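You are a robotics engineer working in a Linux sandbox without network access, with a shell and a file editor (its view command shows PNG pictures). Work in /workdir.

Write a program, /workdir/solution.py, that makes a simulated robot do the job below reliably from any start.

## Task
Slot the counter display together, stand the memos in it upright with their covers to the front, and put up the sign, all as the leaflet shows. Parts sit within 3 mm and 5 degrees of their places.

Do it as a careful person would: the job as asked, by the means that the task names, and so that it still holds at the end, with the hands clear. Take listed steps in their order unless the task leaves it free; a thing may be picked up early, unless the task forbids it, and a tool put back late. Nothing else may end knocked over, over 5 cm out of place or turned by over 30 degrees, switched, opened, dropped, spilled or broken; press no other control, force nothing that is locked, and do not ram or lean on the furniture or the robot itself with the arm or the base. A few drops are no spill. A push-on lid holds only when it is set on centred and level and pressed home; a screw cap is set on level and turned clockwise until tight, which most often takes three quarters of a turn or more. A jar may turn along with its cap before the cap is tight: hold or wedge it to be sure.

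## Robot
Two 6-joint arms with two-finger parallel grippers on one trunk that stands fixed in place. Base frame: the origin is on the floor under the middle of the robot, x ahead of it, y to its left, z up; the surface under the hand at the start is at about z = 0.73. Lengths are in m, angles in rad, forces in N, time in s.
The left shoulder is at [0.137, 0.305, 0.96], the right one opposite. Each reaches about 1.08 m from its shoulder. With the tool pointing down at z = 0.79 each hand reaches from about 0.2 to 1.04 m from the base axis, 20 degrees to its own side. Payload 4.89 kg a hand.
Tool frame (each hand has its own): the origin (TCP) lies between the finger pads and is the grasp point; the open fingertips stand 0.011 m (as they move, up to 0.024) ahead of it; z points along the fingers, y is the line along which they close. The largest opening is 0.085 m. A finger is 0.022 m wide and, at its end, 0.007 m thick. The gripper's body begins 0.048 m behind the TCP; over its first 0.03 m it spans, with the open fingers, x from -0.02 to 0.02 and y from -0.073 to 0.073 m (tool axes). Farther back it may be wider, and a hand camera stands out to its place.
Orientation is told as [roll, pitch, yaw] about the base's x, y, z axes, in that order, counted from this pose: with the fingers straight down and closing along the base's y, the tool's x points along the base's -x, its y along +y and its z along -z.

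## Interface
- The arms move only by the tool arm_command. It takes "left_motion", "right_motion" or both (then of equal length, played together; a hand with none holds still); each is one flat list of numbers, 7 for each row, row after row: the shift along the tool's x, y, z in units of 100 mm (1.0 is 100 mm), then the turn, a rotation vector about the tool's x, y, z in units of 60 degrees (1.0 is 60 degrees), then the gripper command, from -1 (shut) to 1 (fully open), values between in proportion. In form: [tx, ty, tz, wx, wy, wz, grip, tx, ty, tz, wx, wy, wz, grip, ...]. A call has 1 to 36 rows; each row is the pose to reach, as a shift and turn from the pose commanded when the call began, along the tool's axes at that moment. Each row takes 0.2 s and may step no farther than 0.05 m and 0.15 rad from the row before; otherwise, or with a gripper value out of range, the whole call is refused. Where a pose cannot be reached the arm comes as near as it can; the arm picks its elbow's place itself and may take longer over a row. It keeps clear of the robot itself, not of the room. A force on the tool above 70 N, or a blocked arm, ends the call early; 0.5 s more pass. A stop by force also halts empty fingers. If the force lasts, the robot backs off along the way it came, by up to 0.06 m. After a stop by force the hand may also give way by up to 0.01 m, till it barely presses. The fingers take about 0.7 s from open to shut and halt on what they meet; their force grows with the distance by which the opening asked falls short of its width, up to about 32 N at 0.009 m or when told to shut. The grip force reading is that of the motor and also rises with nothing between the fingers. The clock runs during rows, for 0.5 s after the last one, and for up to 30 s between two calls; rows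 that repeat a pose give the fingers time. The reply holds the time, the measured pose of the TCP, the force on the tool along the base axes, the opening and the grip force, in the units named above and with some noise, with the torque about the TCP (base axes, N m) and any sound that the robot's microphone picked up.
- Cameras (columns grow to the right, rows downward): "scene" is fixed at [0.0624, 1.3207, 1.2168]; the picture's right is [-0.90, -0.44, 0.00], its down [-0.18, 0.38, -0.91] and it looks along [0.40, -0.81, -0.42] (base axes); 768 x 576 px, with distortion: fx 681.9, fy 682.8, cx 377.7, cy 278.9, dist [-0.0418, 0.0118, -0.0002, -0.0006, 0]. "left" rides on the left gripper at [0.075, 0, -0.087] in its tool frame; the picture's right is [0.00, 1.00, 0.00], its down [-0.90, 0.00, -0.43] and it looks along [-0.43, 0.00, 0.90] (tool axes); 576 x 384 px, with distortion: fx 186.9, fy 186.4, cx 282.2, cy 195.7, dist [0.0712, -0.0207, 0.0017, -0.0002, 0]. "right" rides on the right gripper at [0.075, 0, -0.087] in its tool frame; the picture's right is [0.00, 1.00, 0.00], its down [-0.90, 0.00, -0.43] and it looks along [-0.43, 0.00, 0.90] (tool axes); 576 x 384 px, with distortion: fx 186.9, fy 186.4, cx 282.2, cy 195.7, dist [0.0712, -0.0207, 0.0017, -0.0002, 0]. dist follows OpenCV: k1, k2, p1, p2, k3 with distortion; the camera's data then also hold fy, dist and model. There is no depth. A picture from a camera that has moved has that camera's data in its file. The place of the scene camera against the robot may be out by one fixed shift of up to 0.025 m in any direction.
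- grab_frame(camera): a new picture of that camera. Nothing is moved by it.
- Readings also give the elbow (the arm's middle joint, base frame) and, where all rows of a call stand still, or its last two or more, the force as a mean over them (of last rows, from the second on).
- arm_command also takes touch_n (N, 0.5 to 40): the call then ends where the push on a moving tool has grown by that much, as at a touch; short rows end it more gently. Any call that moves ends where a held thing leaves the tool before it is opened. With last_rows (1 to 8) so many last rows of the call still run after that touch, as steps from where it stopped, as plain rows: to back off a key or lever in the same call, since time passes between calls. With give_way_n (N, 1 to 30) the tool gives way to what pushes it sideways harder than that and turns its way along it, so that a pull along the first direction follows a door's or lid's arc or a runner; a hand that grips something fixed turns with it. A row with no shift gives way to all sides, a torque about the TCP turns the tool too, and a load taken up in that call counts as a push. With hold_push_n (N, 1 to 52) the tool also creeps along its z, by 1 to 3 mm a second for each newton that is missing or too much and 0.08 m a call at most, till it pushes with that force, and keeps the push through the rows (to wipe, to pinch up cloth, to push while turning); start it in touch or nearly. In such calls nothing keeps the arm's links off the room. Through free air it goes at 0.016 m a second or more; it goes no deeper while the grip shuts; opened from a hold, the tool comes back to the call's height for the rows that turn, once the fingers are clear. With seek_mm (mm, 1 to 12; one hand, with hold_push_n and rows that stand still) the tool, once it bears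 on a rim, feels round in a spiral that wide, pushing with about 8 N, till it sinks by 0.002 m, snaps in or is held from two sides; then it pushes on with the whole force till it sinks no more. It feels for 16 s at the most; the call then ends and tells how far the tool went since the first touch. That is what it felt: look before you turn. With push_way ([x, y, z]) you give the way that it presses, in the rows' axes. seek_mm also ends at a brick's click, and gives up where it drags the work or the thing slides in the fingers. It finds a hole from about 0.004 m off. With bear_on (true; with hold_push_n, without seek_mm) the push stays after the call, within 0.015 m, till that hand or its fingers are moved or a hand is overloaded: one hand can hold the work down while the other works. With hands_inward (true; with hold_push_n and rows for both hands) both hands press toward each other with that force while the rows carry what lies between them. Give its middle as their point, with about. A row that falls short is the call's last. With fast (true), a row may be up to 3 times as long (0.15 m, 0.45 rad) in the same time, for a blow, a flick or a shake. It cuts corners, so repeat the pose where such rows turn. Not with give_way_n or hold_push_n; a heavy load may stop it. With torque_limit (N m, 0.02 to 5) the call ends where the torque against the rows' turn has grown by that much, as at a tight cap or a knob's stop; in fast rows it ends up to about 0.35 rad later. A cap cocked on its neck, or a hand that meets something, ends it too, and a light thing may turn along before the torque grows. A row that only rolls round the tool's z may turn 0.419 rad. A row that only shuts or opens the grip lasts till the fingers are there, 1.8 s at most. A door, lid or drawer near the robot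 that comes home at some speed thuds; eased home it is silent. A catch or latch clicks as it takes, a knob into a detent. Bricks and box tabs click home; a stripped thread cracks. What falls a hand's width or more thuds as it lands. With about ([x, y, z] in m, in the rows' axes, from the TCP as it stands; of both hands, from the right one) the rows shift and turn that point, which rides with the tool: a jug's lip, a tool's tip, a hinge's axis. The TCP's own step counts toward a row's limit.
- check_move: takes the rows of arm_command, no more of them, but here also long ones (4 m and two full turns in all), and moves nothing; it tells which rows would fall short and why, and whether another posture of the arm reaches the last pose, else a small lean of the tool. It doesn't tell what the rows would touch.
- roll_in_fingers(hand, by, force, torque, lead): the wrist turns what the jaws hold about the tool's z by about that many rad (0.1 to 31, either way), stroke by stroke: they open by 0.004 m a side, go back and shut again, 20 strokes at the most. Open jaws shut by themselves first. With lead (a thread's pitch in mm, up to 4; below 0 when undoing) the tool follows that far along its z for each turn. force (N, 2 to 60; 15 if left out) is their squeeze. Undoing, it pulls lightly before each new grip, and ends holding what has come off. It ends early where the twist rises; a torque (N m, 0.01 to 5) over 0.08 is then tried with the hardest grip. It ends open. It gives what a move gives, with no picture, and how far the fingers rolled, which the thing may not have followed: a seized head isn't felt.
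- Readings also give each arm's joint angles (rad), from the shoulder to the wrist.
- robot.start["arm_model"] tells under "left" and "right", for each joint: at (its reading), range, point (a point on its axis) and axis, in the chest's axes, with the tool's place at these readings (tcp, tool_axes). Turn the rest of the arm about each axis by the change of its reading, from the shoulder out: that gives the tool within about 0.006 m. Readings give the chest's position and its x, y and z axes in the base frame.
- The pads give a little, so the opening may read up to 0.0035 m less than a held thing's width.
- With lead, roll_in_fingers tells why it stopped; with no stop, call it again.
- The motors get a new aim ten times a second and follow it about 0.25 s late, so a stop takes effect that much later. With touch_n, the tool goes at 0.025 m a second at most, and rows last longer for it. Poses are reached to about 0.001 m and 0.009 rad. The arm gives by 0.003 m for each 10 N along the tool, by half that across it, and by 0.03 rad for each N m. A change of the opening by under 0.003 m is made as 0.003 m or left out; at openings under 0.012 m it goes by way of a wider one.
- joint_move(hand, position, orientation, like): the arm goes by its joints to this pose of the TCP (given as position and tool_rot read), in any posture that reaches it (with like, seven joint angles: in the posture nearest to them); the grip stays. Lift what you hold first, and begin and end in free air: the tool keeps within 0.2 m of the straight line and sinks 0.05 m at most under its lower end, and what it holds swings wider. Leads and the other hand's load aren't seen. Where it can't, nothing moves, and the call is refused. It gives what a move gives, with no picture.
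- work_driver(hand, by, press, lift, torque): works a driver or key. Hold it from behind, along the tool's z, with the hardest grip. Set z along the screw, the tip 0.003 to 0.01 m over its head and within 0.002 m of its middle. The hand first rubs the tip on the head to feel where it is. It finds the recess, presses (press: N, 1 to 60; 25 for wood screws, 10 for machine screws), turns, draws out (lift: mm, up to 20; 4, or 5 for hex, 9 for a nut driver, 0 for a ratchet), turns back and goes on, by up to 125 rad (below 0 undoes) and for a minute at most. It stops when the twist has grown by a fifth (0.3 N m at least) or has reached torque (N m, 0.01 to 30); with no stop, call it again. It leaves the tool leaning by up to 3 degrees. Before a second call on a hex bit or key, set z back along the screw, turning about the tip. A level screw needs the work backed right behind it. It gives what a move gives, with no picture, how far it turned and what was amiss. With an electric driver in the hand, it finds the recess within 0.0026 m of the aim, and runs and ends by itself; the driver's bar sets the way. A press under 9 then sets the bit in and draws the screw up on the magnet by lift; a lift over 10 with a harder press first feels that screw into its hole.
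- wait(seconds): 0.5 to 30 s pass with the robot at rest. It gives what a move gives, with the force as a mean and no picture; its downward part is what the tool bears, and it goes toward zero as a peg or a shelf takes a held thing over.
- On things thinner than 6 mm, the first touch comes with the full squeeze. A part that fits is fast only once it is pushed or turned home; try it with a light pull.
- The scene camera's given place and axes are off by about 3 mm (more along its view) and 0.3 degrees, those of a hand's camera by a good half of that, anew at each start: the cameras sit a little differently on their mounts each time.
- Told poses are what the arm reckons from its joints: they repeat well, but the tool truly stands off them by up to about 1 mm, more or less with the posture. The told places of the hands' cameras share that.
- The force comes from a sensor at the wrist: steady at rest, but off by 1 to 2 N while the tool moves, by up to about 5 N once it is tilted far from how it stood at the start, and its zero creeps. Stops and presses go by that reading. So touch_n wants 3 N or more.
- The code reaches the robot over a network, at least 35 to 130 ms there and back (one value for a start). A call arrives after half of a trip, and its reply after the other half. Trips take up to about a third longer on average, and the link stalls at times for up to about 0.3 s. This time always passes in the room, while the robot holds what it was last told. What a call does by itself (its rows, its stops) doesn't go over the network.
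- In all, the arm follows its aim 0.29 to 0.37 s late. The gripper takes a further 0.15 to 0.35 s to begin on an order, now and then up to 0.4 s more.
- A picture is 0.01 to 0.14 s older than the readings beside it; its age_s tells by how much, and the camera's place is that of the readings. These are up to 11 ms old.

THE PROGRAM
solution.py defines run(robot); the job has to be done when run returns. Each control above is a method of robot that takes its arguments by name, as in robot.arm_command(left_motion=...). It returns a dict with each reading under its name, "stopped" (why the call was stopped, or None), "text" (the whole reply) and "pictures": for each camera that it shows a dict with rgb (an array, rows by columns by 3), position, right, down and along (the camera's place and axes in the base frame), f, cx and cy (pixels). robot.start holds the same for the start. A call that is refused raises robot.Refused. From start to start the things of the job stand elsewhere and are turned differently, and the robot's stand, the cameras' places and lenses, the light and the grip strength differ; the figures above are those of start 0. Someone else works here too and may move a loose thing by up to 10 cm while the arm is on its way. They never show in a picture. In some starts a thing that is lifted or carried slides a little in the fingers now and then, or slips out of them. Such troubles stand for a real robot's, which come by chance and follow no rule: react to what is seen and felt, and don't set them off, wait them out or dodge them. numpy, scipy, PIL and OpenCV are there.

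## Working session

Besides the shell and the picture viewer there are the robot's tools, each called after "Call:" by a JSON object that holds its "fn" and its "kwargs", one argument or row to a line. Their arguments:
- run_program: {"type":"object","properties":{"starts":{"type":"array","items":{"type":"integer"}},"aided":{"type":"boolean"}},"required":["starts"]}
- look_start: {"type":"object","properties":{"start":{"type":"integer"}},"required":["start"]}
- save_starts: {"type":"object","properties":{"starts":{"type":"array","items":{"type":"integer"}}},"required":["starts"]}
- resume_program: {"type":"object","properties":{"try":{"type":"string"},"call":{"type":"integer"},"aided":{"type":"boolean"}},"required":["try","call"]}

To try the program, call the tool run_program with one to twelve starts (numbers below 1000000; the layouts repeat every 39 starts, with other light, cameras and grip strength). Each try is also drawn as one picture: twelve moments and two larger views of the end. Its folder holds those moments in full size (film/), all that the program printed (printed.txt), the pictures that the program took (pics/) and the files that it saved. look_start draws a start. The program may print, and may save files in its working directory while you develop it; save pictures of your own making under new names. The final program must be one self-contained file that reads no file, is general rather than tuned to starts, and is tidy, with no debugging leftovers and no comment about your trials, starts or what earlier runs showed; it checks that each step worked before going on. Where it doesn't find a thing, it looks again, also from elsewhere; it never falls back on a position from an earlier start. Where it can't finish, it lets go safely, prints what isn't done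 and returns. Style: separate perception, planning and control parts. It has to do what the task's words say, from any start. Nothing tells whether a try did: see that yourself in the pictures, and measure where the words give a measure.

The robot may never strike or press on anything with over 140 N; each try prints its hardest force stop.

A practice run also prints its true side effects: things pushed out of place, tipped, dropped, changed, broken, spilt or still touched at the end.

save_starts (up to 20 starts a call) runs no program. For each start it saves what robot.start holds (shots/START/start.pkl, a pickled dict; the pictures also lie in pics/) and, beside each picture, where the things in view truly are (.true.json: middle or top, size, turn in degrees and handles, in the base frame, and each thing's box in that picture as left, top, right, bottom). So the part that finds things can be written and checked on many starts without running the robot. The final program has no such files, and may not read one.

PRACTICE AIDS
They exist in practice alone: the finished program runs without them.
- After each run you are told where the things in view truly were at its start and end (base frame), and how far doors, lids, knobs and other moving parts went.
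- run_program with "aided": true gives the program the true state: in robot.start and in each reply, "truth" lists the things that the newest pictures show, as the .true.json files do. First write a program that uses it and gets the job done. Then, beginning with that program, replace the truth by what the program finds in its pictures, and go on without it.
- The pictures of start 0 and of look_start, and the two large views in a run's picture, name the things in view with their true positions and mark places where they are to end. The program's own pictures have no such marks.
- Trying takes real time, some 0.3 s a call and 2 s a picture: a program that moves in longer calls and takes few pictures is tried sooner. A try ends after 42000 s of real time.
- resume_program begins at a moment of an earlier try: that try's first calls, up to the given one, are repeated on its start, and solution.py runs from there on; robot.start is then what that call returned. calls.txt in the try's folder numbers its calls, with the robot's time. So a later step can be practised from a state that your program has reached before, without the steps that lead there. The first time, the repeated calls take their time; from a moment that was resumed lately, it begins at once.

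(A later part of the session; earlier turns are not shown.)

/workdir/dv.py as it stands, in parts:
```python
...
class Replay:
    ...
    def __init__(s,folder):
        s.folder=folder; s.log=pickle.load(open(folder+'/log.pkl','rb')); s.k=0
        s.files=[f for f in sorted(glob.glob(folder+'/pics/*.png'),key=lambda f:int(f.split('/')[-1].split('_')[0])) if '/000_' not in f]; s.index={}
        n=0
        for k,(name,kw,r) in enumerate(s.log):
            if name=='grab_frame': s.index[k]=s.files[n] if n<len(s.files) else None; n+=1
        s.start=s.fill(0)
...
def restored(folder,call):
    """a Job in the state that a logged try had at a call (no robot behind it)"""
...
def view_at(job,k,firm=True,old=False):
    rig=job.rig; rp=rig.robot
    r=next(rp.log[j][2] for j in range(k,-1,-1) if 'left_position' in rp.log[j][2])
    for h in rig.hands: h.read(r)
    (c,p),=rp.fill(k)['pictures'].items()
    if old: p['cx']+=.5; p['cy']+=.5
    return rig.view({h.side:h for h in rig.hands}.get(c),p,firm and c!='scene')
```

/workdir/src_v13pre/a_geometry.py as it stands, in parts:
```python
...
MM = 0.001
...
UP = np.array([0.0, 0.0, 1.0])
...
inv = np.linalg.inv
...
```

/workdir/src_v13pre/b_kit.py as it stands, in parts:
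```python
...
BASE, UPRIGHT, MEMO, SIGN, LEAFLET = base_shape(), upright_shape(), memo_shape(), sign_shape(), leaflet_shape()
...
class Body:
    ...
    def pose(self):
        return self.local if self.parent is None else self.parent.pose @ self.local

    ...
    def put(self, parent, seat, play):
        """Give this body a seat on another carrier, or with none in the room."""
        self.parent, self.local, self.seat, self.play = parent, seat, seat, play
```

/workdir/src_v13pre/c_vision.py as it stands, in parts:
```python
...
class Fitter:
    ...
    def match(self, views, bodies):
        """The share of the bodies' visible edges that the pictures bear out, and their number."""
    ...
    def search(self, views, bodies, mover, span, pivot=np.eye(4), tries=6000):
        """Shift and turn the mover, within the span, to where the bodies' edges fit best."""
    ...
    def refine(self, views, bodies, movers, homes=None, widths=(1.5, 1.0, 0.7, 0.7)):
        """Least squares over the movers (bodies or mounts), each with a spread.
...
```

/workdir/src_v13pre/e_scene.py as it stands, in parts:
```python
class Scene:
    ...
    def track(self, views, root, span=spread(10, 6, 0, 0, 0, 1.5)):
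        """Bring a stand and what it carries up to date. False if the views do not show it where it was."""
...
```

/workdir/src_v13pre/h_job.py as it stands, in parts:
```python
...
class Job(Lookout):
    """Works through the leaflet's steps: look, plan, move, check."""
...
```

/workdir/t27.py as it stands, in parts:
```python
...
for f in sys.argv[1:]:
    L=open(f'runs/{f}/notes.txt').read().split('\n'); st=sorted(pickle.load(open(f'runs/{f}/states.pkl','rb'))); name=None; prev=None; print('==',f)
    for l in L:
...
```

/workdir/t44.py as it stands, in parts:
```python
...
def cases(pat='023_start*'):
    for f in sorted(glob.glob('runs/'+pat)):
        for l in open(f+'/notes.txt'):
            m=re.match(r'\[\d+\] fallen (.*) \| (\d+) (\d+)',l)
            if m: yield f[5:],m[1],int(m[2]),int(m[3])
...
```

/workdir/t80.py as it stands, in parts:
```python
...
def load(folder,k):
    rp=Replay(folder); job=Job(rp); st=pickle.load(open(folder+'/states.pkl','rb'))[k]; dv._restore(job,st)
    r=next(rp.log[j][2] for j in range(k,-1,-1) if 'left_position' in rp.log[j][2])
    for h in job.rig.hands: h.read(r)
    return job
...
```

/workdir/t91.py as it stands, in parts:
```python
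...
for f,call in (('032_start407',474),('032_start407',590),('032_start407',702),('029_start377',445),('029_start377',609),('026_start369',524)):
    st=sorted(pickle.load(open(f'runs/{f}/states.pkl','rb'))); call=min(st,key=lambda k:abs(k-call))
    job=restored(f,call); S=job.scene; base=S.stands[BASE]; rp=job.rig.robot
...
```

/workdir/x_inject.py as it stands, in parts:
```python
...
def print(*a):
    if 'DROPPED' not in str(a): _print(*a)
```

```bash
cd /workdir && export OMP_NUM_THREADS=1; sed -n 1,62p src/b_kit.py; cat > t92.py <<'EOF'
from dv import *
import dv,sys,re,copy,time
dv.note=lambda *a: None
def cross(shape):
    s=copy.copy(shape); s.edges=shape.edges[abs(shape.edges[:,1,0])<0.5]; return s
D=np.arange(-45,45.1,1.0); res=[]
for f in sys.argv[2:]:
    f=f.split('/')[-1]; st=sorted(pickle.load(open(f'runs/{f}/states.pkl','rb'))); name=side=None; helds=[]; cases=[]
    for l in open(f'runs/{f}/notes.txt'):
        m=re.match(r'\[(\d+)\] (\S+) (.*)',l)
        if not m: continue
        k=int(m[1])
        if m[2]=='==': name,side=re.match(r'(.*) (left|right)',m[3]).groups(); helds=[]
        if m[2]=='held': helds.append(k)
        if m[2]=='aimed' and 'rail' in name and len(helds)>1: cases.append((name,helds[-2],helds[-1])); helds=[]
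    for name,k0,k1 in cases:
        job=restored(f,next(k for k in st if k>k1)); S=job.scene; base=S.stands[BASE]; rp=job.rig.robot; step=next(s for s in job.steps if s.name==name); part=step.part
        if part not in S.bodies: continue
        local=None
        for k in (k1,k0):
            ks=[j for j in range(k-2,k+1) if rp.log[j][0]=='grab_frame']; V=[view_at(job,j,j==ks[0]) for j in ks]
            hand=next(h for h in job.rig.hands if h.side==rp.log[ks[0]][1]['camera'])
            if local is None: local=inv(hand.pose)@base.pose@step.home@pose((step.entry+.006)*UP)
            part.put(hand.frame,local,Job.HELD_PLAY); S.track(V,base)
            S.fitter.refine(V,[part],{part:part.play}); S.fitter.refine(V,[part],{part:part.play}); local=L=part.local; full=S.fitter.match(V,[part]).share
            shape=part.shape; part.shape=cross(shape); t=time.time(); M=[]
            for d in D: part.local=L@pose(d*MM*X); M.append(S.fitter.match(V,[part]))
            part.shape,part.local=shape,L; M=np.array(M); res.append((f,name,k,M,full))
            s=M[:,0]; j=s.argmax(); far=abs(D-D[j])>3
            print(f[4:],name,k,len(V),'full %.2f'%full,'best %+.0f %.2f/%d'%(D[j],s[j],M[j,1]),'at0 %.2f'%s[45],'rival %+.0f %.2f'%(D[far][s[far].argmax()],s[far].max()),'median %.2f'%np.median(s),'%.1fs'%(time.time()-t),flush=True)
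pickle.dump(res,open(sys.argv[1],'wb'))
EOF
ulimit -v 1400000; (timeout 560 python3 t92.py o1.pkl runs/032_* > o1.txt 2>&1 &); timeout 560 python3 t92.py o2.pkl runs/029_* > o2.txt 2>&1; sleep 5; wc -l o1.txt o2.txt; grep -v "best [+-][01] " o1.txt o2.txt; tail -8 o1.txt
```

```text
# ======================================================================================
# The kit: shapes of its parts, and their places as the leaflet shows them.
# A part's frame: x along its face, y through it from front to back, z up from its foot.
# ======================================================================================

TABLE_Z = 0.73
X, Y, Z = np.eye(3)


class Shape:
    """Solid boxes, sampled edges (each with the normals of its two faces) and coloured marks."""

    def __init__(self, name, *spans):
        self.name = name
        self.boxes = Boxes.drawn(*spans)
        self.edges = np.zeros((0, 4, 3))
        self.marks = []

    @property
    def middle(self):
        return (self.edges[:, 0].min(0) + self.edges[:, 0].max(0)) / 2

    def edge(self, a, b, face, other_face, spacing=4.0):
        a, b = np.array(a, float), np.array(b, float)
        count = int(round(norm(b - a) / spacing))
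        rows = [[(a + (b - a) * (k + 0.5) / count) * MM, unit(b - a), face, other_face] for k in range(count)]
        self.edges = np.concatenate([self.edges, np.reshape(rows, (-1, 4, 3))])
        return self

    def prism(self, outline, low, high, axis=1, spacing=4.0):
        """The edges of an anticlockwise outline that is drawn out along one axis."""
        def point(uv, w):
            return np.insert(np.array(uv, float), axis, w)

        ends = list(zip(outline, outline[1:] + outline[:1]))
        rims = [unit(point((b[1] - a[1], a[0] - b[0]), 0)) for a, b in ends]
        for k, (a, b) in enumerate(ends):
            for w, sign in ((low, -1), (high, 1)):
                self.edge(point(a, w), point(b, w), rims[k], point((0, 0), sign), spacing)
            if rims[k] @ rims[k - 1] < 0.8:
                self.edge(point(a, low), point(a, high), rims[k], rims[k - 1], spacing)
        return self

    def block(self, x0, x1, y0, y1, z0, z1, spacing=4.0):
        return self.prism([(x0, z0), (x1, z0), (x1, z1), (x0, z1)], y0, y1, spacing=spacing)

    def mark(self, look, xs, ys, z, weight=1.0):
        """Points with this look from wherever they are seen (or seldom, with a weight below 0).

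        A look is a colour, or "edge": one along x, or with a weight below 0 one along y.
        """
        self.marks.append((look, np.array(list(itertools.product(xs, ys, [z])), float) * MM, weight))
        return self


SLOTS_X = (-132, -44, 44, 132)
RAILS_YZ = ((-28.5, 12), (-9.5, 42), (9.5, 72), (28.5, 72))
POCKETS_X = (-88, 0, 88)
POCKETS_YZ = ((-19, 12), (0, 42), (19, 72))
SIGN_XYZ = (154, 0, 16)
TOP_STEP_Y = 25.8
COLUMNS = ("orange", "teal", "purple")
   49 o1.txt
  100 o2.txt
  149 total
o1.txt:start407 rail 2 386 3 full 0.49 best -29 0.53/101 at0 0.09 rival -25 0.29 median 0.12 0.4s
o1.txt:start407 rail 2 382 3 full 0.49 best -30 0.52/103 at0 0.12 rival -34 0.29 median 0.14 0.3s
o1.txt:start407 rail 2 498 3 full 0.52 best -29 0.61/126 at0 0.10 rival -25 0.36 median 0.12 0.3s
o1.txt:start407 rail 2 494 3 full 0.55 best -29 0.63/118 at0 0.15 rival -25 0.34 median 0.15 0.3s
o1.txt:start407 rail 2 612 3 full 0.53 best -38 0.65/130 at0 0.12 rival -42 0.39 median 0.13 0.4s
o1.txt:start407 rail 2 608 3 full 0.55 best -40 0.63/119 at0 0.20 rival -35 0.43 median 0.20 0.3s
o1.txt:start407 rail 2 939 3 full 0.25 best -33 0.27/35 at0 0.12 rival +22 0.25 median 0.17 0.3s
o1.txt:start407 rail 2 935 3 full 0.27 best +14 0.37/28 at0 0.30 rival +4 0.32 median 0.17 0.3s
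o1.txt:Traceback (most recent call last):
o1.txt:  File "/workdir/t92.py", line 17, in <module>
o1.txt:    job=restored(f,next(k for k in st if k>k1)); S=job.scene; base=S.stands[BASE]; rp=job.rig.robot; step=next(s for s in job.steps if s.name==name); part=step.part
o1.txt:                   ~~~~^^^^^^^^^^^^^^^^^^^^^^^
o1.txt:StopIteration
start407 rail 2 608 3 full 0.55 best -40 0.63/119 at0 0.20 rival -35 0.43 median 0.20 0.3s
start407 rail 2 939 3 full 0.25 best -33 0.27/35 at0 0.12 rival +22 0.25 median 0.17 0.3s
start407 rail 2 935 3 full 0.27 best +14 0.37/28 at0 0.30 rival +4 0.32 median 0.17 0.3s
Traceback (most recent call last):
  File "/workdir/t92.py", line 17, in <module>
    job=restored(f,next(k for k in st if k>k1)); S=job.scene; base=S.stands[BASE]; rp=job.rig.robot; step=next(s for s in job.steps if s.name==name); part=step.part
                   ~~~~^^^^^^^^^^^^^^^^^^^^^^^
StopIteration
```

```bash
cd /workdir && export OMP_NUM_THREADS=1; ulimit -v 1400000; sed -i 's/        job=restored(f,next(k for k in st if k>k1))/        if st[-1]<=k1: continue\n        job=restored(f,next(k for k in st if k>k1))/' t92.py; cp o1.txt o0.txt; (timeout 560 python3 t92.py o1.pkl runs/032_start4[123]* > o1.txt 2>&1 &); timeout 560 python3 t92.py o3.pkl runs/026_* > o3.txt 2>&1; sleep 3; cat o0.txt o1.txt o2.txt o3.txt | grep "^start" | grep -v "^start407 rail 2" | python3 -c "
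import sys,re,numpy as np
R=[(l.strip(),)+tuple(map(float,re.search(r'full (\S+) best (\S+) ([\d.]+)/(\d+) at0 (\S+) rival (\S+) (\S+) median (\S+)',l).groups())) for l in sys.stdin]
A=np.array([r[1:] for r in R]); print(len(A)); print('full',np.percentile(A[:,0],[0,5,50]),'best',np.percentile(A[:,2],[0,5,50]),'count',np.percentile(A[:,3],[0,5,50]),'margin',np.percentile(A[:,2]-A[:,6],[0,5,50]))
for r in R:
    if abs(r[2])>=1 or r[3]-r[7]<0.1: print(r[0])
"
```

```text
274
full [0.33   0.5265 0.67  ] best [0.38 0.45 0.65] count [ 33.  62. 122.] margin [0.02   0.0965 0.26  ]
start403 name rail 294 3 full 0.76 best +1 0.83/77 at0 0.78 rival +22 0.37 median 0.24 0.4s
start405 rail 3 402 3 full 0.67 best -1 0.53/126 at0 0.51 rival +3 0.35 median 0.17 0.4s
start414 name rail 251 3 full 0.73 best +1 0.63/86 at0 0.60 rival +6 0.44 median 0.28 0.3s
start430 name rail 666 3 full 0.68 best -1 0.63/85 at0 0.63 rival +3 0.48 median 0.27 0.4s
start430 name rail 662 3 full 0.72 best -1 0.65/136 at0 0.62 rival +3 0.48 median 0.20 0.3s
start430 rail 1 706 3 full 0.58 best +0 0.44/110 at0 0.44 rival +4 0.39 median 0.13 0.3s
start371 rail 1 297 3 full 0.61 best +0 0.52/113 at0 0.52 rival -4 0.44 median 0.27 0.4s
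start371 rail 1 293 3 full 0.58 best +0 0.45/129 at0 0.45 rival -4 0.39 median 0.18 0.3s
start371 rail 2 343 3 full 0.60 best +0 0.52/128 at0 0.52 rival -4 0.43 median 0.20 0.4s
start371 rail 2 339 3 full 0.61 best +0 0.47/130 at0 0.47 rival -4 0.38 median 0.20 0.4s
start377 rail 1 355 3 full 0.59 best +1 0.52/72 at0 0.49 rival +5 0.35 median 0.13 0.3s
start377 rail 1 351 3 full 0.49 best +1 0.44/72 at0 0.44 rival +5 0.37 median 0.13 0.3s
start377 rail 1 469 3 full 0.61 best +1 0.51/72 at0 0.49 rival +5 0.40 median 0.16 0.3s
start377 rail 1 465 3 full 0.48 best +0 0.43/72 at0 0.43 rival +4 0.40 median 0.13 0.3s
start377 rail 2 518 3 full 0.53 best -1 0.45/72 at0 0.44 rival +3 0.38 median 0.17 0.3s
start377 rail 2 514 3 full 0.56 best -1 0.48/72 at0 0.47 rival +3 0.38 median 0.15 0.3s
start377 rail 2 633 3 full 0.53 best +1 0.47/71 at0 0.47 rival -3 0.36 median 0.14 0.3s
start377 rail 2 629 3 full 0.49 best -1 0.41/72 at0 0.38 rival +3 0.31 median 0.10 0.3s
start377 rail 3 680 3 full 0.54 best +0 0.41/70 at0 0.41 rival +4 0.38 median 0.11 0.3s
start377 rail 3 676 3 full 0.48 best +1 0.40/70 at0 0.39 rival +5 0.29 median 0.11 0.3s
start384 name rail 267 3 full 0.62 best -1 0.69/59 at0 0.67 rival +13 0.55 median 0.30 0.3s
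start384 name rail 263 3 full 0.66 best -1 0.69/103 at0 0.68 rival -7 0.37 median 0.22 0.3s
start355 rail 2 349 3 full 0.66 best -1 0.56/138 at0 0.55 rival -5 0.34 median 0.10 0.3s
start358 name rail 262 3 full 0.67 best +1 0.67/101 at0 0.63 rival +5 0.47 median 0.20 0.4s
start358 rail 1 299 2 full 0.45 best +0 0.47/68 at0 0.47 rival -4 0.45 median 0.26 0.2s
start358 rail 2 366 2 full 0.56 best +0 0.55/51 at0 0.55 rival -7 0.51 median 0.27 0.3s
start358 rail 3 427 3 full 0.42 best +0 0.38/134 at0 0.38 rival +4 0.34 median 0.14 0.3s
start362 rail 3 375 3 full 0.67 best +1 0.54/140 at0 0.54 rival -3 0.36 median 0.17 0.3s
start366 rail 2 374 3 full 0.54 best -1 0.49/72 at0 0.45 rival +3 0.32 median 0.15 0.3s
start366 rail 2 370 3 full 0.59 best -1 0.45/72 at0 0.41 rival -9 0.26 median 0.14 0.3s
start366 rail 3 436 3 full 0.56 best -2 0.55/72 at0 0.45 rival +2 0.34 median 0.15 0.3s
start366 rail 3 432 3 full 0.61 best -2 0.48/73 at0 0.40 rival -7 0.30 median 0.17 0.3s
start367 name rail 256 3 full 0.78 best -1 0.72/124 at0 0.71 rival -6 0.46 median 0.21 0.3s
start367 rail 1 300 2 full 0.73 best -1 0.59/61 at0 0.58 rival +3 0.49 median 0.18 0.2s
start369 rail 3 438 2 full 0.69 best +1 0.39/55 at0 0.39 rival -3 0.35 median 0.18 0.2s
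start369 rail 3 435 2 full 0.68 best +0 0.40/55 at0 0.40 rival -4 0.32 median 0.16 0.2s
```

```bash
cd /workdir && ls && wc -l src/*.py && cat build.sh && cat src/d_survey.py
```

```text
__pycache__
build.sh
cam.py
crop.py
dry
dry.py
drysum.py
dv.py
e_tmp.py
ed.py
ends.py
ev.sh
final_v12.py
fingers.pkl
ft.py
g_tmp.py
harness.py
layouts.pkl
leaf0.pkl
leaf1.pkl
lib0.py
lib1.py
lint.py
map.py
meas.py
memo_faces.pkl
mkres.py
nn.sh
o0.txt
o1.pkl
o1.txt
o2.pkl
o2.txt
o3.pkl
o3.txt
pics
replay_state.py
runs
sh2.py
sheet.py
shots
show.py
solution.py
src
src_v1
src_v10
src_v11
src_v12
src_v13pre
src_v2
src_v3
src_v4
src_v5
src_v6
src_v7
src_v8
src_v9
start0
state.py
t1.pkl
t1.py
t10.py
t11.py
t12.py
t13.py
t14.py
t15.py
t16.py
t2.py
t20.py
t21.py
t22.py
t23.py
t24.py
t25.py
t26.py
t27.py
t3.py
t30.py
t31.py
t32.py
t33.py
t34.py
t35.py
t36.py
t37.py
t38.py
t39.py
t4.py
t40.py
t41.py
t42.py
t43.py
t44.py
t45.py
t46.py
t47.py
t48.py
t49.py
t4dbg.py
t5.py
t50.py
t51.py
t52.py
t53.py
t54.py
t55.py
t56.py
t57.py
t58.py
t59.py
t6.py
t60.py
t61.py
t62.py
t63.py
t7.py
t70.py
t71.py
t72.py
t73.py
t74.py
t8.py
t80.py
t81.py
t82.py
t83.py
t84.py
t85.py
t86.py
t87.py
t88.py
t89.py
t9.py
t90.py
t91.py
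t92.py
t9b.py
tr.py
v
x_base.py
x_drop.py
x_go.py
x_inject.py
x_rail.py
x_scan.py
   273 src/a_geometry.py
   253 src/b_kit.py
   237 src/c_vision.py
   107 src/d_survey.py
   264 src/e_scene.py
   620 src/f_planning.py
   160 src/g_control.py
   686 src/h_job.py
    85 src/kin.py
  2685 total
#!/bin/sh
# dev build (with notes and log); "final" strips the note lines and the harness
cd /workdir
if [ "$1" = final ]; then cat src/[a-z]_*.py | grep -v '^ *note(' > solution.py; else cat src/[a-z]_*.py state.py harness.py > solution.py; fi
python3 -m py_compile solution.py && wc -l solution.py
def colour_shares(hues):
    """How much each pixel looks like each of the kit's colours, up to 1. Dark means darker than what is round it."""
    light, red, yellow = np.moveaxis(hues, -1, 0)
    round_about = cv2.GaussianBlur(hues, (0, 0), 8)[..., 0]
    wood = ramp(yellow, 0.1, 0.2) * ramp(red, 0.02, 0.1) * ramp(red + yellow, 1.0, 0.8)
    teal, purple = ramp(red, -0.1, -0.3), ramp(yellow, -0.1, -0.22) * ramp(red, -0.1, 0.0)
    orange = ramp(red + yellow, 0.65, 0.85) * ramp(yellow, 0.2, 0.35) * ramp(red, 0.2, 0.3)
    return {"wood": wood, "walnut": wood * ramp(light, 0.15, -0.45), "birch": wood * ramp(light, -1.0, -0.6),
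            "teal": teal, "purple": purple, "orange": orange, "cover": np.maximum.reduce([teal, purple, orange]),
            "crimson": ramp(red - yellow, 0.35, 0.6) * ramp(red, 0.4, 0.6), "yellow": ramp(yellow - red, 0.35, 0.6),
            "plain": ramp(np.hypot(red, yellow), 0.25, 0.12), "dark": np.clip((round_about - light) / 0.2, -1, 1)}


class Survey:
    """What several views agree on at each spot of level planes over the table."""

    CELL = 0.004

    def __init__(self, views, low, high, hiding=Boxes()):
        self.views, self.hiding, self.layers = views, hiding, {}
        self.low = np.array(low[:2], float)
        self.size = 2 * np.ceil((np.array(high[:2]) - self.low) / self.CELL / 2).astype(int)

    def layer(self, height):
        """For each look, a map of how strongly the views show it at a height over the table."""
        level = round(height / self.CELL)
        if level not in self.layers:
            spots = self.low + (2 * np.stack(np.indices(self.size // 2), -1) + 0.5) * self.CELL
            points = np.insert(spots, 2, TABLE_Z + level * self.CELL, axis=-1)
            sums, weights = {}, 0.1
            for view in self.views:
                looks, weight = self._looks(view, points)
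                sums = {name: sums.get(name, 0) + weight * look for name, look in looks.items()}
                weights = weights + weight
            self.layers[level] = {name: (total / weights).astype(np.float32) for name, total in sums.items()}
        return self.layers[level]

    def _looks(self, view, points):
        """One view's maps of colours and of edge directions on a plane, and the weight of each spot."""
        def to_cells(image):
            return cv2.resize(image, tuple(self.size[::-1].tolist()), interpolation=cv2.INTER_AREA)

        sight = view.pose[:3, 3] - points
        seen = view.sees(points.reshape(-1, 3), self.hiding).reshape(points.shape[:2])
        sharp = np.minimum(1, view.focal[0] * 0.0025 * sight[..., 2] / (sight ** 2).sum(-1)).clip(0) ** 2
        weight = to_cells(cv2.erode(seen.astype(np.float32), np.ones((3, 3))) * sharp)
        fine = cv2.resize(view.project(points).astype(np.float32), None, fx=4, fy=4)
        hues = view.sample(view.hues, fine)
        dx, dy = (cv2.Sobel(hues, cv2.CV_32F, *order, scale=1 / 8) for order in ((0, 1), (1, 0)))
        xx, yy, xy = (cv2.GaussianBlur((a * b).sum(-1), (0, 0), 1.0) for a, b in ((dx, dx), (dy, dy), (dx, dy)))
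        energy = xx + yy + 0.04 ** 2
        looks = {"cos": to_cells((yy - xx) / energy), "sin": to_cells(-2 * xy / energy)}
        return {**colour_shares(to_cells(hues)), **looks}, weight

    def places(self, members, count, yaws):
        """The likeliest poses, each with its score, of a group of (shape, pose within the group)."""
        marks = [(look, carry(T, points), weight / len(points), heading(T))
                 for shape, T in members for look, points, weight in shape.marks]
        total = sum(max(weight, 0) * len(points) for _, points, weight, _ in marks)
        pad = int(max(norm(points[:, :2], axis=1).max() for _, points, _, _ in marks) / self.CELL) + 2
        found = []
        for yaw in yaws:
            score = np.zeros(self.size, np.float32)
            for look, points, weight, turn in marks:
                layer, twice = self.layer(points[0, 2]), 2 * (yaw + turn)
                image = layer[look] if look != "edge" else cv2.addWeighted(
                    layer["cos"], np.cos(twice), layer["sin"], np.sin(twice), 0)
                image = cv2.copyMakeBorder(image * np.float32(weight / total), *[pad] * 4, cv2.BORDER_CONSTANT)
                for i, j in np.round(carry(standing(0, 0, 0, yaw), points)[:, :2] / self.CELL).astype(int) + pad:
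                    score += image[i:i + self.size[0], j:j + self.size[1]]
            peaks = np.argwhere((score == cv2.dilate(score, np.ones((7, 7)))) & (score > 0.6 * score.max()))
            found += [(score[tuple(at)], *(self.low + at * self.CELL), yaw) for at in peaks]
        best = []
        for score, x, y, yaw in sorted(found, reverse=True):
            if all(np.hypot(x - b[1], y - b[2]) > 0.025 or abs(wrap(yaw - b[3])) > 15 * DEG for b in best):
                best.append((score, x, y, yaw))
            if len(best) == count:
                break
        return [(score, standing(x, y, TABLE_Z, yaw)) for score, x, y, yaw in best]

    def sprawls(self, part, floors):
        """Poses, the likeliest first, in which a part may rest with an edge on one of the floors."""
        shape, pad, tallest, found = part.shape, 40, 0.135, []
        colour, weight, xs, zs = COATS[shape]
        coat = np.array(list(itertools.product(xs, [0], zs))) * MM
        layers = [self.layer(height) for height in np.arange(0, max(floors) + tallest + 2 * self.CELL, self.CELL)]
        cos, sin, tint = (np.array([layer[look] for layer in layers]) for look in ("cos", "sin", part.colour or colour))
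        looks = [(cos * np.cos(twice) + sin * np.sin(twice)) / 30 for twice in np.arange(12) * np.pi / 6]
        looks = np.pad(np.int16(1e4 * np.array(looks + [tint * weight / len(coat)])), [(0, 0)] * 2 + [(pad, pad)] * 2)
        looks = np.lib.stride_tricks.sliding_window_view(looks, self.size, (2, 3))
        for side, tilt, floor in itertools.product((0, 90), range(0, 360, 6), floors):
            T = resting(shape.boxes, pose(turn=tilt * DEG * X) @ pose(turn=side * DEG * Y) @ pose(-shape.middle), floor)
            if shape.boxes.at(T).corners()[:, 2].max() > floor + tallest:
                continue
            ways = shape.edges[:, 1:] @ T[:3, :3].T
            shown = np.nonzero((ways[:, 1:, 2].max(1) > 0.3) & (abs(ways[:, 0, 2]) < 0.7))[0]
            shown = shown[np.linspace(0, len(shown) - 1, 30).astype(int)]
            points, angles = carry(T, np.r_[shape.edges[shown, 0], coat]), np.arctan2(*ways[shown, 0, 1::-1].T)
            for yaw in np.arange(0, 360, 4) * DEG:
                i, j, level = np.round(carry(standing(0, 0, 0, yaw), points) / self.CELL).astype(int).T
                look = np.r_[np.round((angles + yaw) / (15 * DEG)).astype(int) % 12, [12] * len(coat)]
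                score = looks[look, level, i + pad, j + pad].sum(0, dtype=np.int16)
                spot = self.low + self.CELL * np.array(np.unravel_index(score.argmax(), score.shape))
                found.append((score.max(), standing(*spot, TABLE_Z, yaw) @ T))
        return [T for _, T in sorted(found, key=lambda entry: -entry[0])]
```

```bash
cd /workdir && cat src/e_scene.py
```

```text
class Scene:
    """What is known of the things on the table, and the ways to bring that up to date from pictures."""

    ON_TABLE = spread(3, 3, 0, 0, 0, 1)
    AREA = (0.05, -0.7), (1.35, 1.2)
    STANDS = (RAIL_RACK, LONG_RACK, SHORT_RACK, UPRIGHT_RACK, BASE, LEAFLET)

    def __init__(self):
        self.bodies = []
        self.stands = {}
        self.vacated = []
        self.fitter = Fitter(self.bodies)
        self.least_share = {shape: 0.18 if shape is LEAFLET else 0.3 for shape in self.STANDS}
        self.good_share = dict.fromkeys(self.STANDS, 0.42)

    def group(self, root):
        """A stand, followed by what it carries."""
        return [root] + [b for b in self.bodies if root in b.lineage()[1:]]

    def borne_out(self, views, root):
        """How well the views show a stand with what it carries, leaving out the white rails, which glare hides."""
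        return self.fitter.match(views, [b for b in self.group(root) if b.shape is not RAIL])

    def obstacles(self, without=()):
        return Boxes.join(b.boxes for b in self.bodies if b not in without)

    def unused(self):
        """The parts that are not yet in the display."""
        return [b for b in self.bodies if b not in self.stands.values() and b.parent is not self.stands[BASE]]

    def skyline(self):
        """The height of the tallest thing of the kit that stands on the table."""
        stands = [root for root in self.stands.values() if root.shape is not LEAFLET]
        return max([b.boxes.corners()[:, 2].max() for root in stands for b in self.group(root)], default=TABLE_Z)

    def footprint(self, further=()):
        """The outline round everywhere that a stand has stood, which is sure to be table, and round further points."""
        corners = [np.reshape(further, (-1, 3)), *self.vacated] + [b.boxes.corners() for b in self.stands.values()]
        return cv2.convexHull(np.concatenate(corners)[:, :2].astype(np.float32))

    def forget(self):
        for known in (self.bodies, self.stands, self.vacated):
            known.clear()

    def discover(self, views, enough):
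        """Look for the stands that are still missing: the racks, the base and the leaflet."""
        survey = Survey(views, *self.AREA)
        for shape in self.STANDS:
            if shape not in self.stands:
                root = Body(shape, np.eye(4))
                members = [root] + [Body(part, seat, root, RACK_PLAY[part]) for part, seat in RACK_SEATS.get(shape, [])]
                if self.place(members, survey, np.arange(0, 360, 4) * DEG, enough):
                    self.stands[shape] = root
                    self.bodies += members
        return len(self.stands) == len(self.STANDS)

    def find_again(self, views, root):
        """Look for a stand round the place where it was last seen."""
        middle, yaws = root.pose[:2, 3], heading(root.pose) + np.arange(-60, 61, 3) * DEG
        return self.place(self.group(root), Survey(views, middle - 0.34, middle + 0.34), yaws, 0.6)

    def place(self, members, survey, yaws, enough):
        """Put a stand, with what it carries, where the survey's pictures show it best, if that scores enough."""
        root, others = members[0], self.obstacles(members)
        layout = [(b.shape, inv(root.pose) @ b.pose) for b in members]
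        scored = []
        before = root.local
        for colours, root.local in survey.places(layout, 14, yaws):
            if len(scored) < 6 and root.boxes.gap(others) > -0.012:
                views = nearest_views(survey.views, root, 4)
                self.fitter.search(views, members, root, spread(12, 12, 0, 0, 0, 4), tries=1500)
                self.fitter.refine(views, members, {root: self.ON_TABLE}, widths=(1.5, 1.0))
                scored.append((self.fitter.match(views, members).share + 0.5 * colours, colours, root.local))
        note('place', root.shape.name, *['%.2f/%.2f(%d,%d,%d)' % (s - c / 2, c, *(twist(T)[[0, 1, 5]] / [MM, MM, DEG])) for s, c, T in scored])
        score, _, best = max(scored, key=lambda entry: entry[0], default=(0, 0, before))
        root.local = best if score > enough else before
        return score > enough

    def fit(self, views, bodies, widths=(1.5, 1.0, 0.7, 0.7)):
        """Refine the bodies, and the cameras' mounts with them, each within its play."""
        movers = list(bodies) + [view.mount for view in views]
        plays = {m: self.ON_TABLE if m.play is None else m.play for m in movers}
        self.fitter.refine(views, bodies, plays, {m: m.seat for m in movers if m.play is not None}, widths)

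    def fit_all(self, views):
        """Refine everything at once, with the cameras' mounts taken anew."""
        for view in views:
            view.mount.local = view.mount.seat
        self.fit(views, self.bodies, (2.5, 2.0, 1.5))
        self.fit(views, self.bodies)

    def track(self, views, root, span=spread(10, 6, 0, 0, 0, 1.5)):
        """Bring a stand and what it carries up to date. False if the views do not show it where it was."""
        group = self.group(root)
        before = {mover: mover.local for mover in group + [view.mount for view in views]}
        leading = [view for view in views if view.mount.firm] or views
        self.fitter.search(leading, group, root, span, tries=2500)
        for view in views:
            if view not in leading:
                self.fitter.search([view], group, view.mount, spread(3, 3, 3), tries=500)
        self.fit(views, group, (2.0, 1.5, 1.0, 0.7))
        match = self.borne_out(views, root)
        note('track', root.shape.name, *match, mm(inv(before[root]) @ root.local)[[0, 1, 5]], *[x for v in views[:3] for x in ('|', *self.fitter.match([v], group), mm(inv(v.mount.seat) @ v.mount.local)[:3].round(1))])
        if match.share < self.good_share[root.shape]:
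            note('lost', root.shape.name, *match)
            for mover, local in before.items():
                mover.local = local
        return match.share >= self.good_share[root.shape]

    def locate(self, views, part, span, pivot=np.eye(4), others=(), floor=-np.inf):
        """Find a part within a span of where it is thought to be, or of one of the other poses given.

        It is moved far only if that fits better, and never under the floor, a height in its carrier's frame.
        Returns the share of its edges that are borne out.
        """
        start, found = part.local, []
        for (k, part.local), searched in itertools.product(enumerate((start, *others)), (False, True)):
            if searched:
                self.fitter.search(views, [part], part, span, pivot)
            self.fitter.refine(views, [part], {part: part.play})
            sunk = ramp(floor - part.shape.boxes.at(part.local).corners()[:, 2].min(), 0.0015, 0.004)
            found.append((self.fitter.match(views, [part]).share - 0.04 * (searched + (k > 0)) - sunk, part.local))
        share, part.local = max(found, key=lambda entry: entry[0])
        note('locate', part.shape.name, *[s for s, T in found], mm(inv(start) @ part.local), *['%.2f/%d' % self.fitter.match([v], [part]) for v in views])
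        return share

    def fallen_poses(self, views, part, dropped, floors):
        """Where a dropped part may be: tipped over on the spot, or wherever the views suggest and it has room."""
        shape, others, spot = part.shape, self.obstacles([part]), dropped[:2, 3]
        upright, likely = standing(*spot, 0, heading(dropped)), []
        for T in Survey(views, spot - 0.22, spot + 0.22, others.grown(0.002)).sprawls(part, floors)[:6000]:
            boxes = shape.boxes.at(T)
            corners = boxes.corners()
            if len(likely) < 25 and all(norm(corners - other, axis=1).max() > 0.015 for _, other in likely):
                if -0.007 < boxes.gap(others) < (np.inf if corners[:, 2].min() < TABLE_Z + 0.003 else 0.006):
                    likely.append((T, corners))
        return [resting(shape.boxes, upright @ pose(aside * MM * Y, tilt * DEG * X), TABLE_Z + floors[-1])
                for aside in (-16, 0, 16) for tilt in range(-96, 97, 12)] + [T for T, _ in likely]

    def find_fallen(self, views, part, dropped, floors):
        """Find a part that lies or leans loose near where it was dropped. Returns the share of its edges borne out."""
        shape, others = part.shape, self.obstacles([part])
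        pivot = pose(shape.middle)

        def fitted(start, spans):
            part.local = start
            for span in spans:
                self.fitter.search(nearest_views(views, part, 4), [part], part, span, pivot, 800)
            self.fitter.refine(views, [part], {part: spread(3, 3, 3, 3, 3, 3)})
            share, count = self.fitter.match(views, [part])
            sunk = max(-part.boxes.gap(others), TABLE_Z - part.boxes.corners()[:, 2].min())
            return share * ramp(count, 0, 60 * len(views)) - 0.3 * ramp(sunk, 0.005, 0.014), part.local

        def turned(T):
            share, T = fitted(T, spans[1:])
            return share + 0.05 * T[:3, 0] @ dropped[:3, 0] + 0.05 * T[2, 2] + self.printed(views, part), share, T

        part.parent, spans = None, (spread(0, 10, 0, 7, 0, 7), spread(9, 0, 6, 0, 5, 0), spread(0, 6, 0, 3, 0, 3))
        found = sorted((fitted(T, spans) for T in self.fallen_poses(views, part, dropped, floors)), key=lambda e: -e[0])
        flips = [turned(T @ pivot @ pose(turn=np.pi * axis) @ inv(pivot))
                 for _, T in found[:3] for axis in (0 * X, X, Y, Z)]
        note('fallen', part.shape.name, *[s for s, _ in found[:5]], '|', *['%.2f/%.2f' % f[:2] for f in flips])
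        _, share, part.local = max(flips, key=lambda entry: entry[0])
        return share

    def out_of_place(self, views):
        """The stands, with their shares of edges borne out, that the views should show well but do not."""
        matches = {root: self.borne_out(views, root) for root in self.stands.values()}
        note('stands', *['%.2f/%d' % m for m in matches.values()])
        return [(root, share) for root, (share, count) in matches.items()
                if count > 100 and share < self.least_share[root.shape]]

    def align_camera(self, views):
        """Find how the scene camera truly stands, from those of its views that the arms hide least."""
        views = sorted(views, key=lambda view: self.fitter.match([view], self.bodies).count)[-2:]
        mount = views[0].mount
        self.fitter.search(views, self.bodies, mount, spread(30, 30, 30))
        self.fitter.refine(views, self.bodies, {mount: mount.play}, widths=(2, 1.5, 1, 0.7, 0.7))
        note('scene camera', mm(mount.local), *self.fitter.match(views, self.bodies))

    def face_hues(self, views, body, xs, side, zs):
        """For each view that faces it, a patch of one face of a part (x by z), not a number where hidden."""
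        depth = side * (body.shape.boxes.halves[0, 1] / MM + 0.2)
        points = carry(body.pose, np.array(list(itertools.product(xs, [depth], zs))) * MM)
        for view in views:
            if side * body.pose[:3, 1] @ unit(view.pose[:3, 3] - points.mean(0)) > 0.15:
                hues = view.sample(view.hues, view.project(points))
                hues[~view.sees(points, self.obstacles([body]).grown(0.002))] = np.nan
                yield hues.reshape(len(xs), len(zs), 3)

    def lettering(self, views, body, side):
        """How much lighter the line of a part's title is, on one of its faces, than the ground over and under it."""
        (xs, zs, aside), total, count = TITLES[body.shape], 0.0, 1
        for patch in self.face_hues(views, body, xs, side, zs):
            lines = patch[np.isfinite(patch).all((1, 2)), :, 0]
            light = lines.sum(0)
            total += (light[aside:-aside] - np.maximum(light[:-2 * aside], light[2 * aside:])).max().clip(0)
            count += len(lines)
        return total / count

    def printed(self, views, body):
        """How well the views show a part's print where it belongs: above zero for, below zero against."""
        total = 0.0
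        for side, x0, x1, z0, z1, paleness in PRINTS.get(body.shape, ()):
            patches = self.face_hues(views, body, range(x0, x1), side, [*range(z0, z1), z0 - 5, z1 + 4])
            lines = [norm(line[:, 1:], axis=1) for patch in patches for line in patch if np.isfinite(line).all()]
            pale = np.clip([1 - chroma[:-2].mean() / (chroma[-2:].mean() + 0.01) for chroma in lines], 0, 1)
            total += (paleness * (2 * pale - paleness)).sum() / max(len(lines), x1 - x0)
        return total

    def backwards(self, views, body):
        """How much more a part's back looks like its front than its front does."""
        return self.lettering(views, body, 1) - self.lettering(views, body, -1)

    def read_memos(self, views):
        """Turn each memo so that its cover is the face with the title, and give it its colour.

        Where the two faces look much alike, its neighbours in the rack decide.
        """
        for rack in (self.stands[LONG_RACK], self.stands[SHORT_RACK]):
            memos = self.group(rack)[1:]
            doubts = [self.backwards(views, memo) for memo in memos]
            note('memo', np.array(doubts))
            for memo, doubt in zip(memos, doubts + np.mean(doubts)):
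                memo.seat = memo.local = memo.seat @ standing(0, 0, 0, np.pi * (doubt > 0))
            self.track(nearest_views(views, rack, 4), rack, spread(7, 2, 0, 0, 0, 1))
        memos, angles = [b for b in self.bodies if b.shape is MEMO], []
        for memo in memos:
            patches = [p.reshape(-1, 3) for side in (-1, 1)
                       for p in self.face_hues(views, memo, range(-24, 25, 6), side, range(84, 123, 4))]
            _, red, yellow = np.nanmedian(np.concatenate(patches + [np.zeros((1, 3))]), 0)
            angles.append(wrap(np.arctan2(yellow, red) - 70 * DEG))
        note('colours', np.sort(angles) / DEG + 70)
        for rank, k in enumerate(np.argsort(angles)):
            memos[k].colour = ("purple", "orange", "teal")[rank * 3 // len(memos)]

    def read_name_rail(self, views):
        """Turn the name rail so that its front is the face with the lettering."""
        rail = next(b for b in self.bodies if b.shape is NAME_RAIL)
        note('lettering', self.lettering(views, rail, -1), self.lettering(views, rail, 1))
        rail.seat = rail.local = rail.seat @ standing(0, 0, 0, np.pi * (self.backwards(views, rail) > 0.1))


def align_hand_camera(view, tool):
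    """Find how a hand's camera truly sits, from the open gripper in its picture and the tool's pose."""
    fitter, gripper, mount = Fitter([]), [Body(gripper_outline(), tool)], view.mount
    fitter.search([view], gripper, mount, spread(6, 6, 7), tries=40000)
    fitter.refine([view], gripper, {mount: mount.play}, {mount: mount.seat})
    note('fingers', mm(mount.local), *fitter.match([view], gripper))
    if fitter.match([view], gripper).share > 0.45:
        mount.seat, mount.play = mount.local, spread(0.2, 0.4, 0.3, 0.1, 0.08, 0.08)
    mount.local = mount.seat


def nearest_views(views, body, count):
    """The views that show a body largest."""
    points = body.boxes.corners()

    def size(view):
        return view.sees(points, Boxes()).mean() * view.focal[0] / norm(view.pose[:3, 3] - points.mean(0))

    return sorted(views, key=size, reverse=True)[:count]
```

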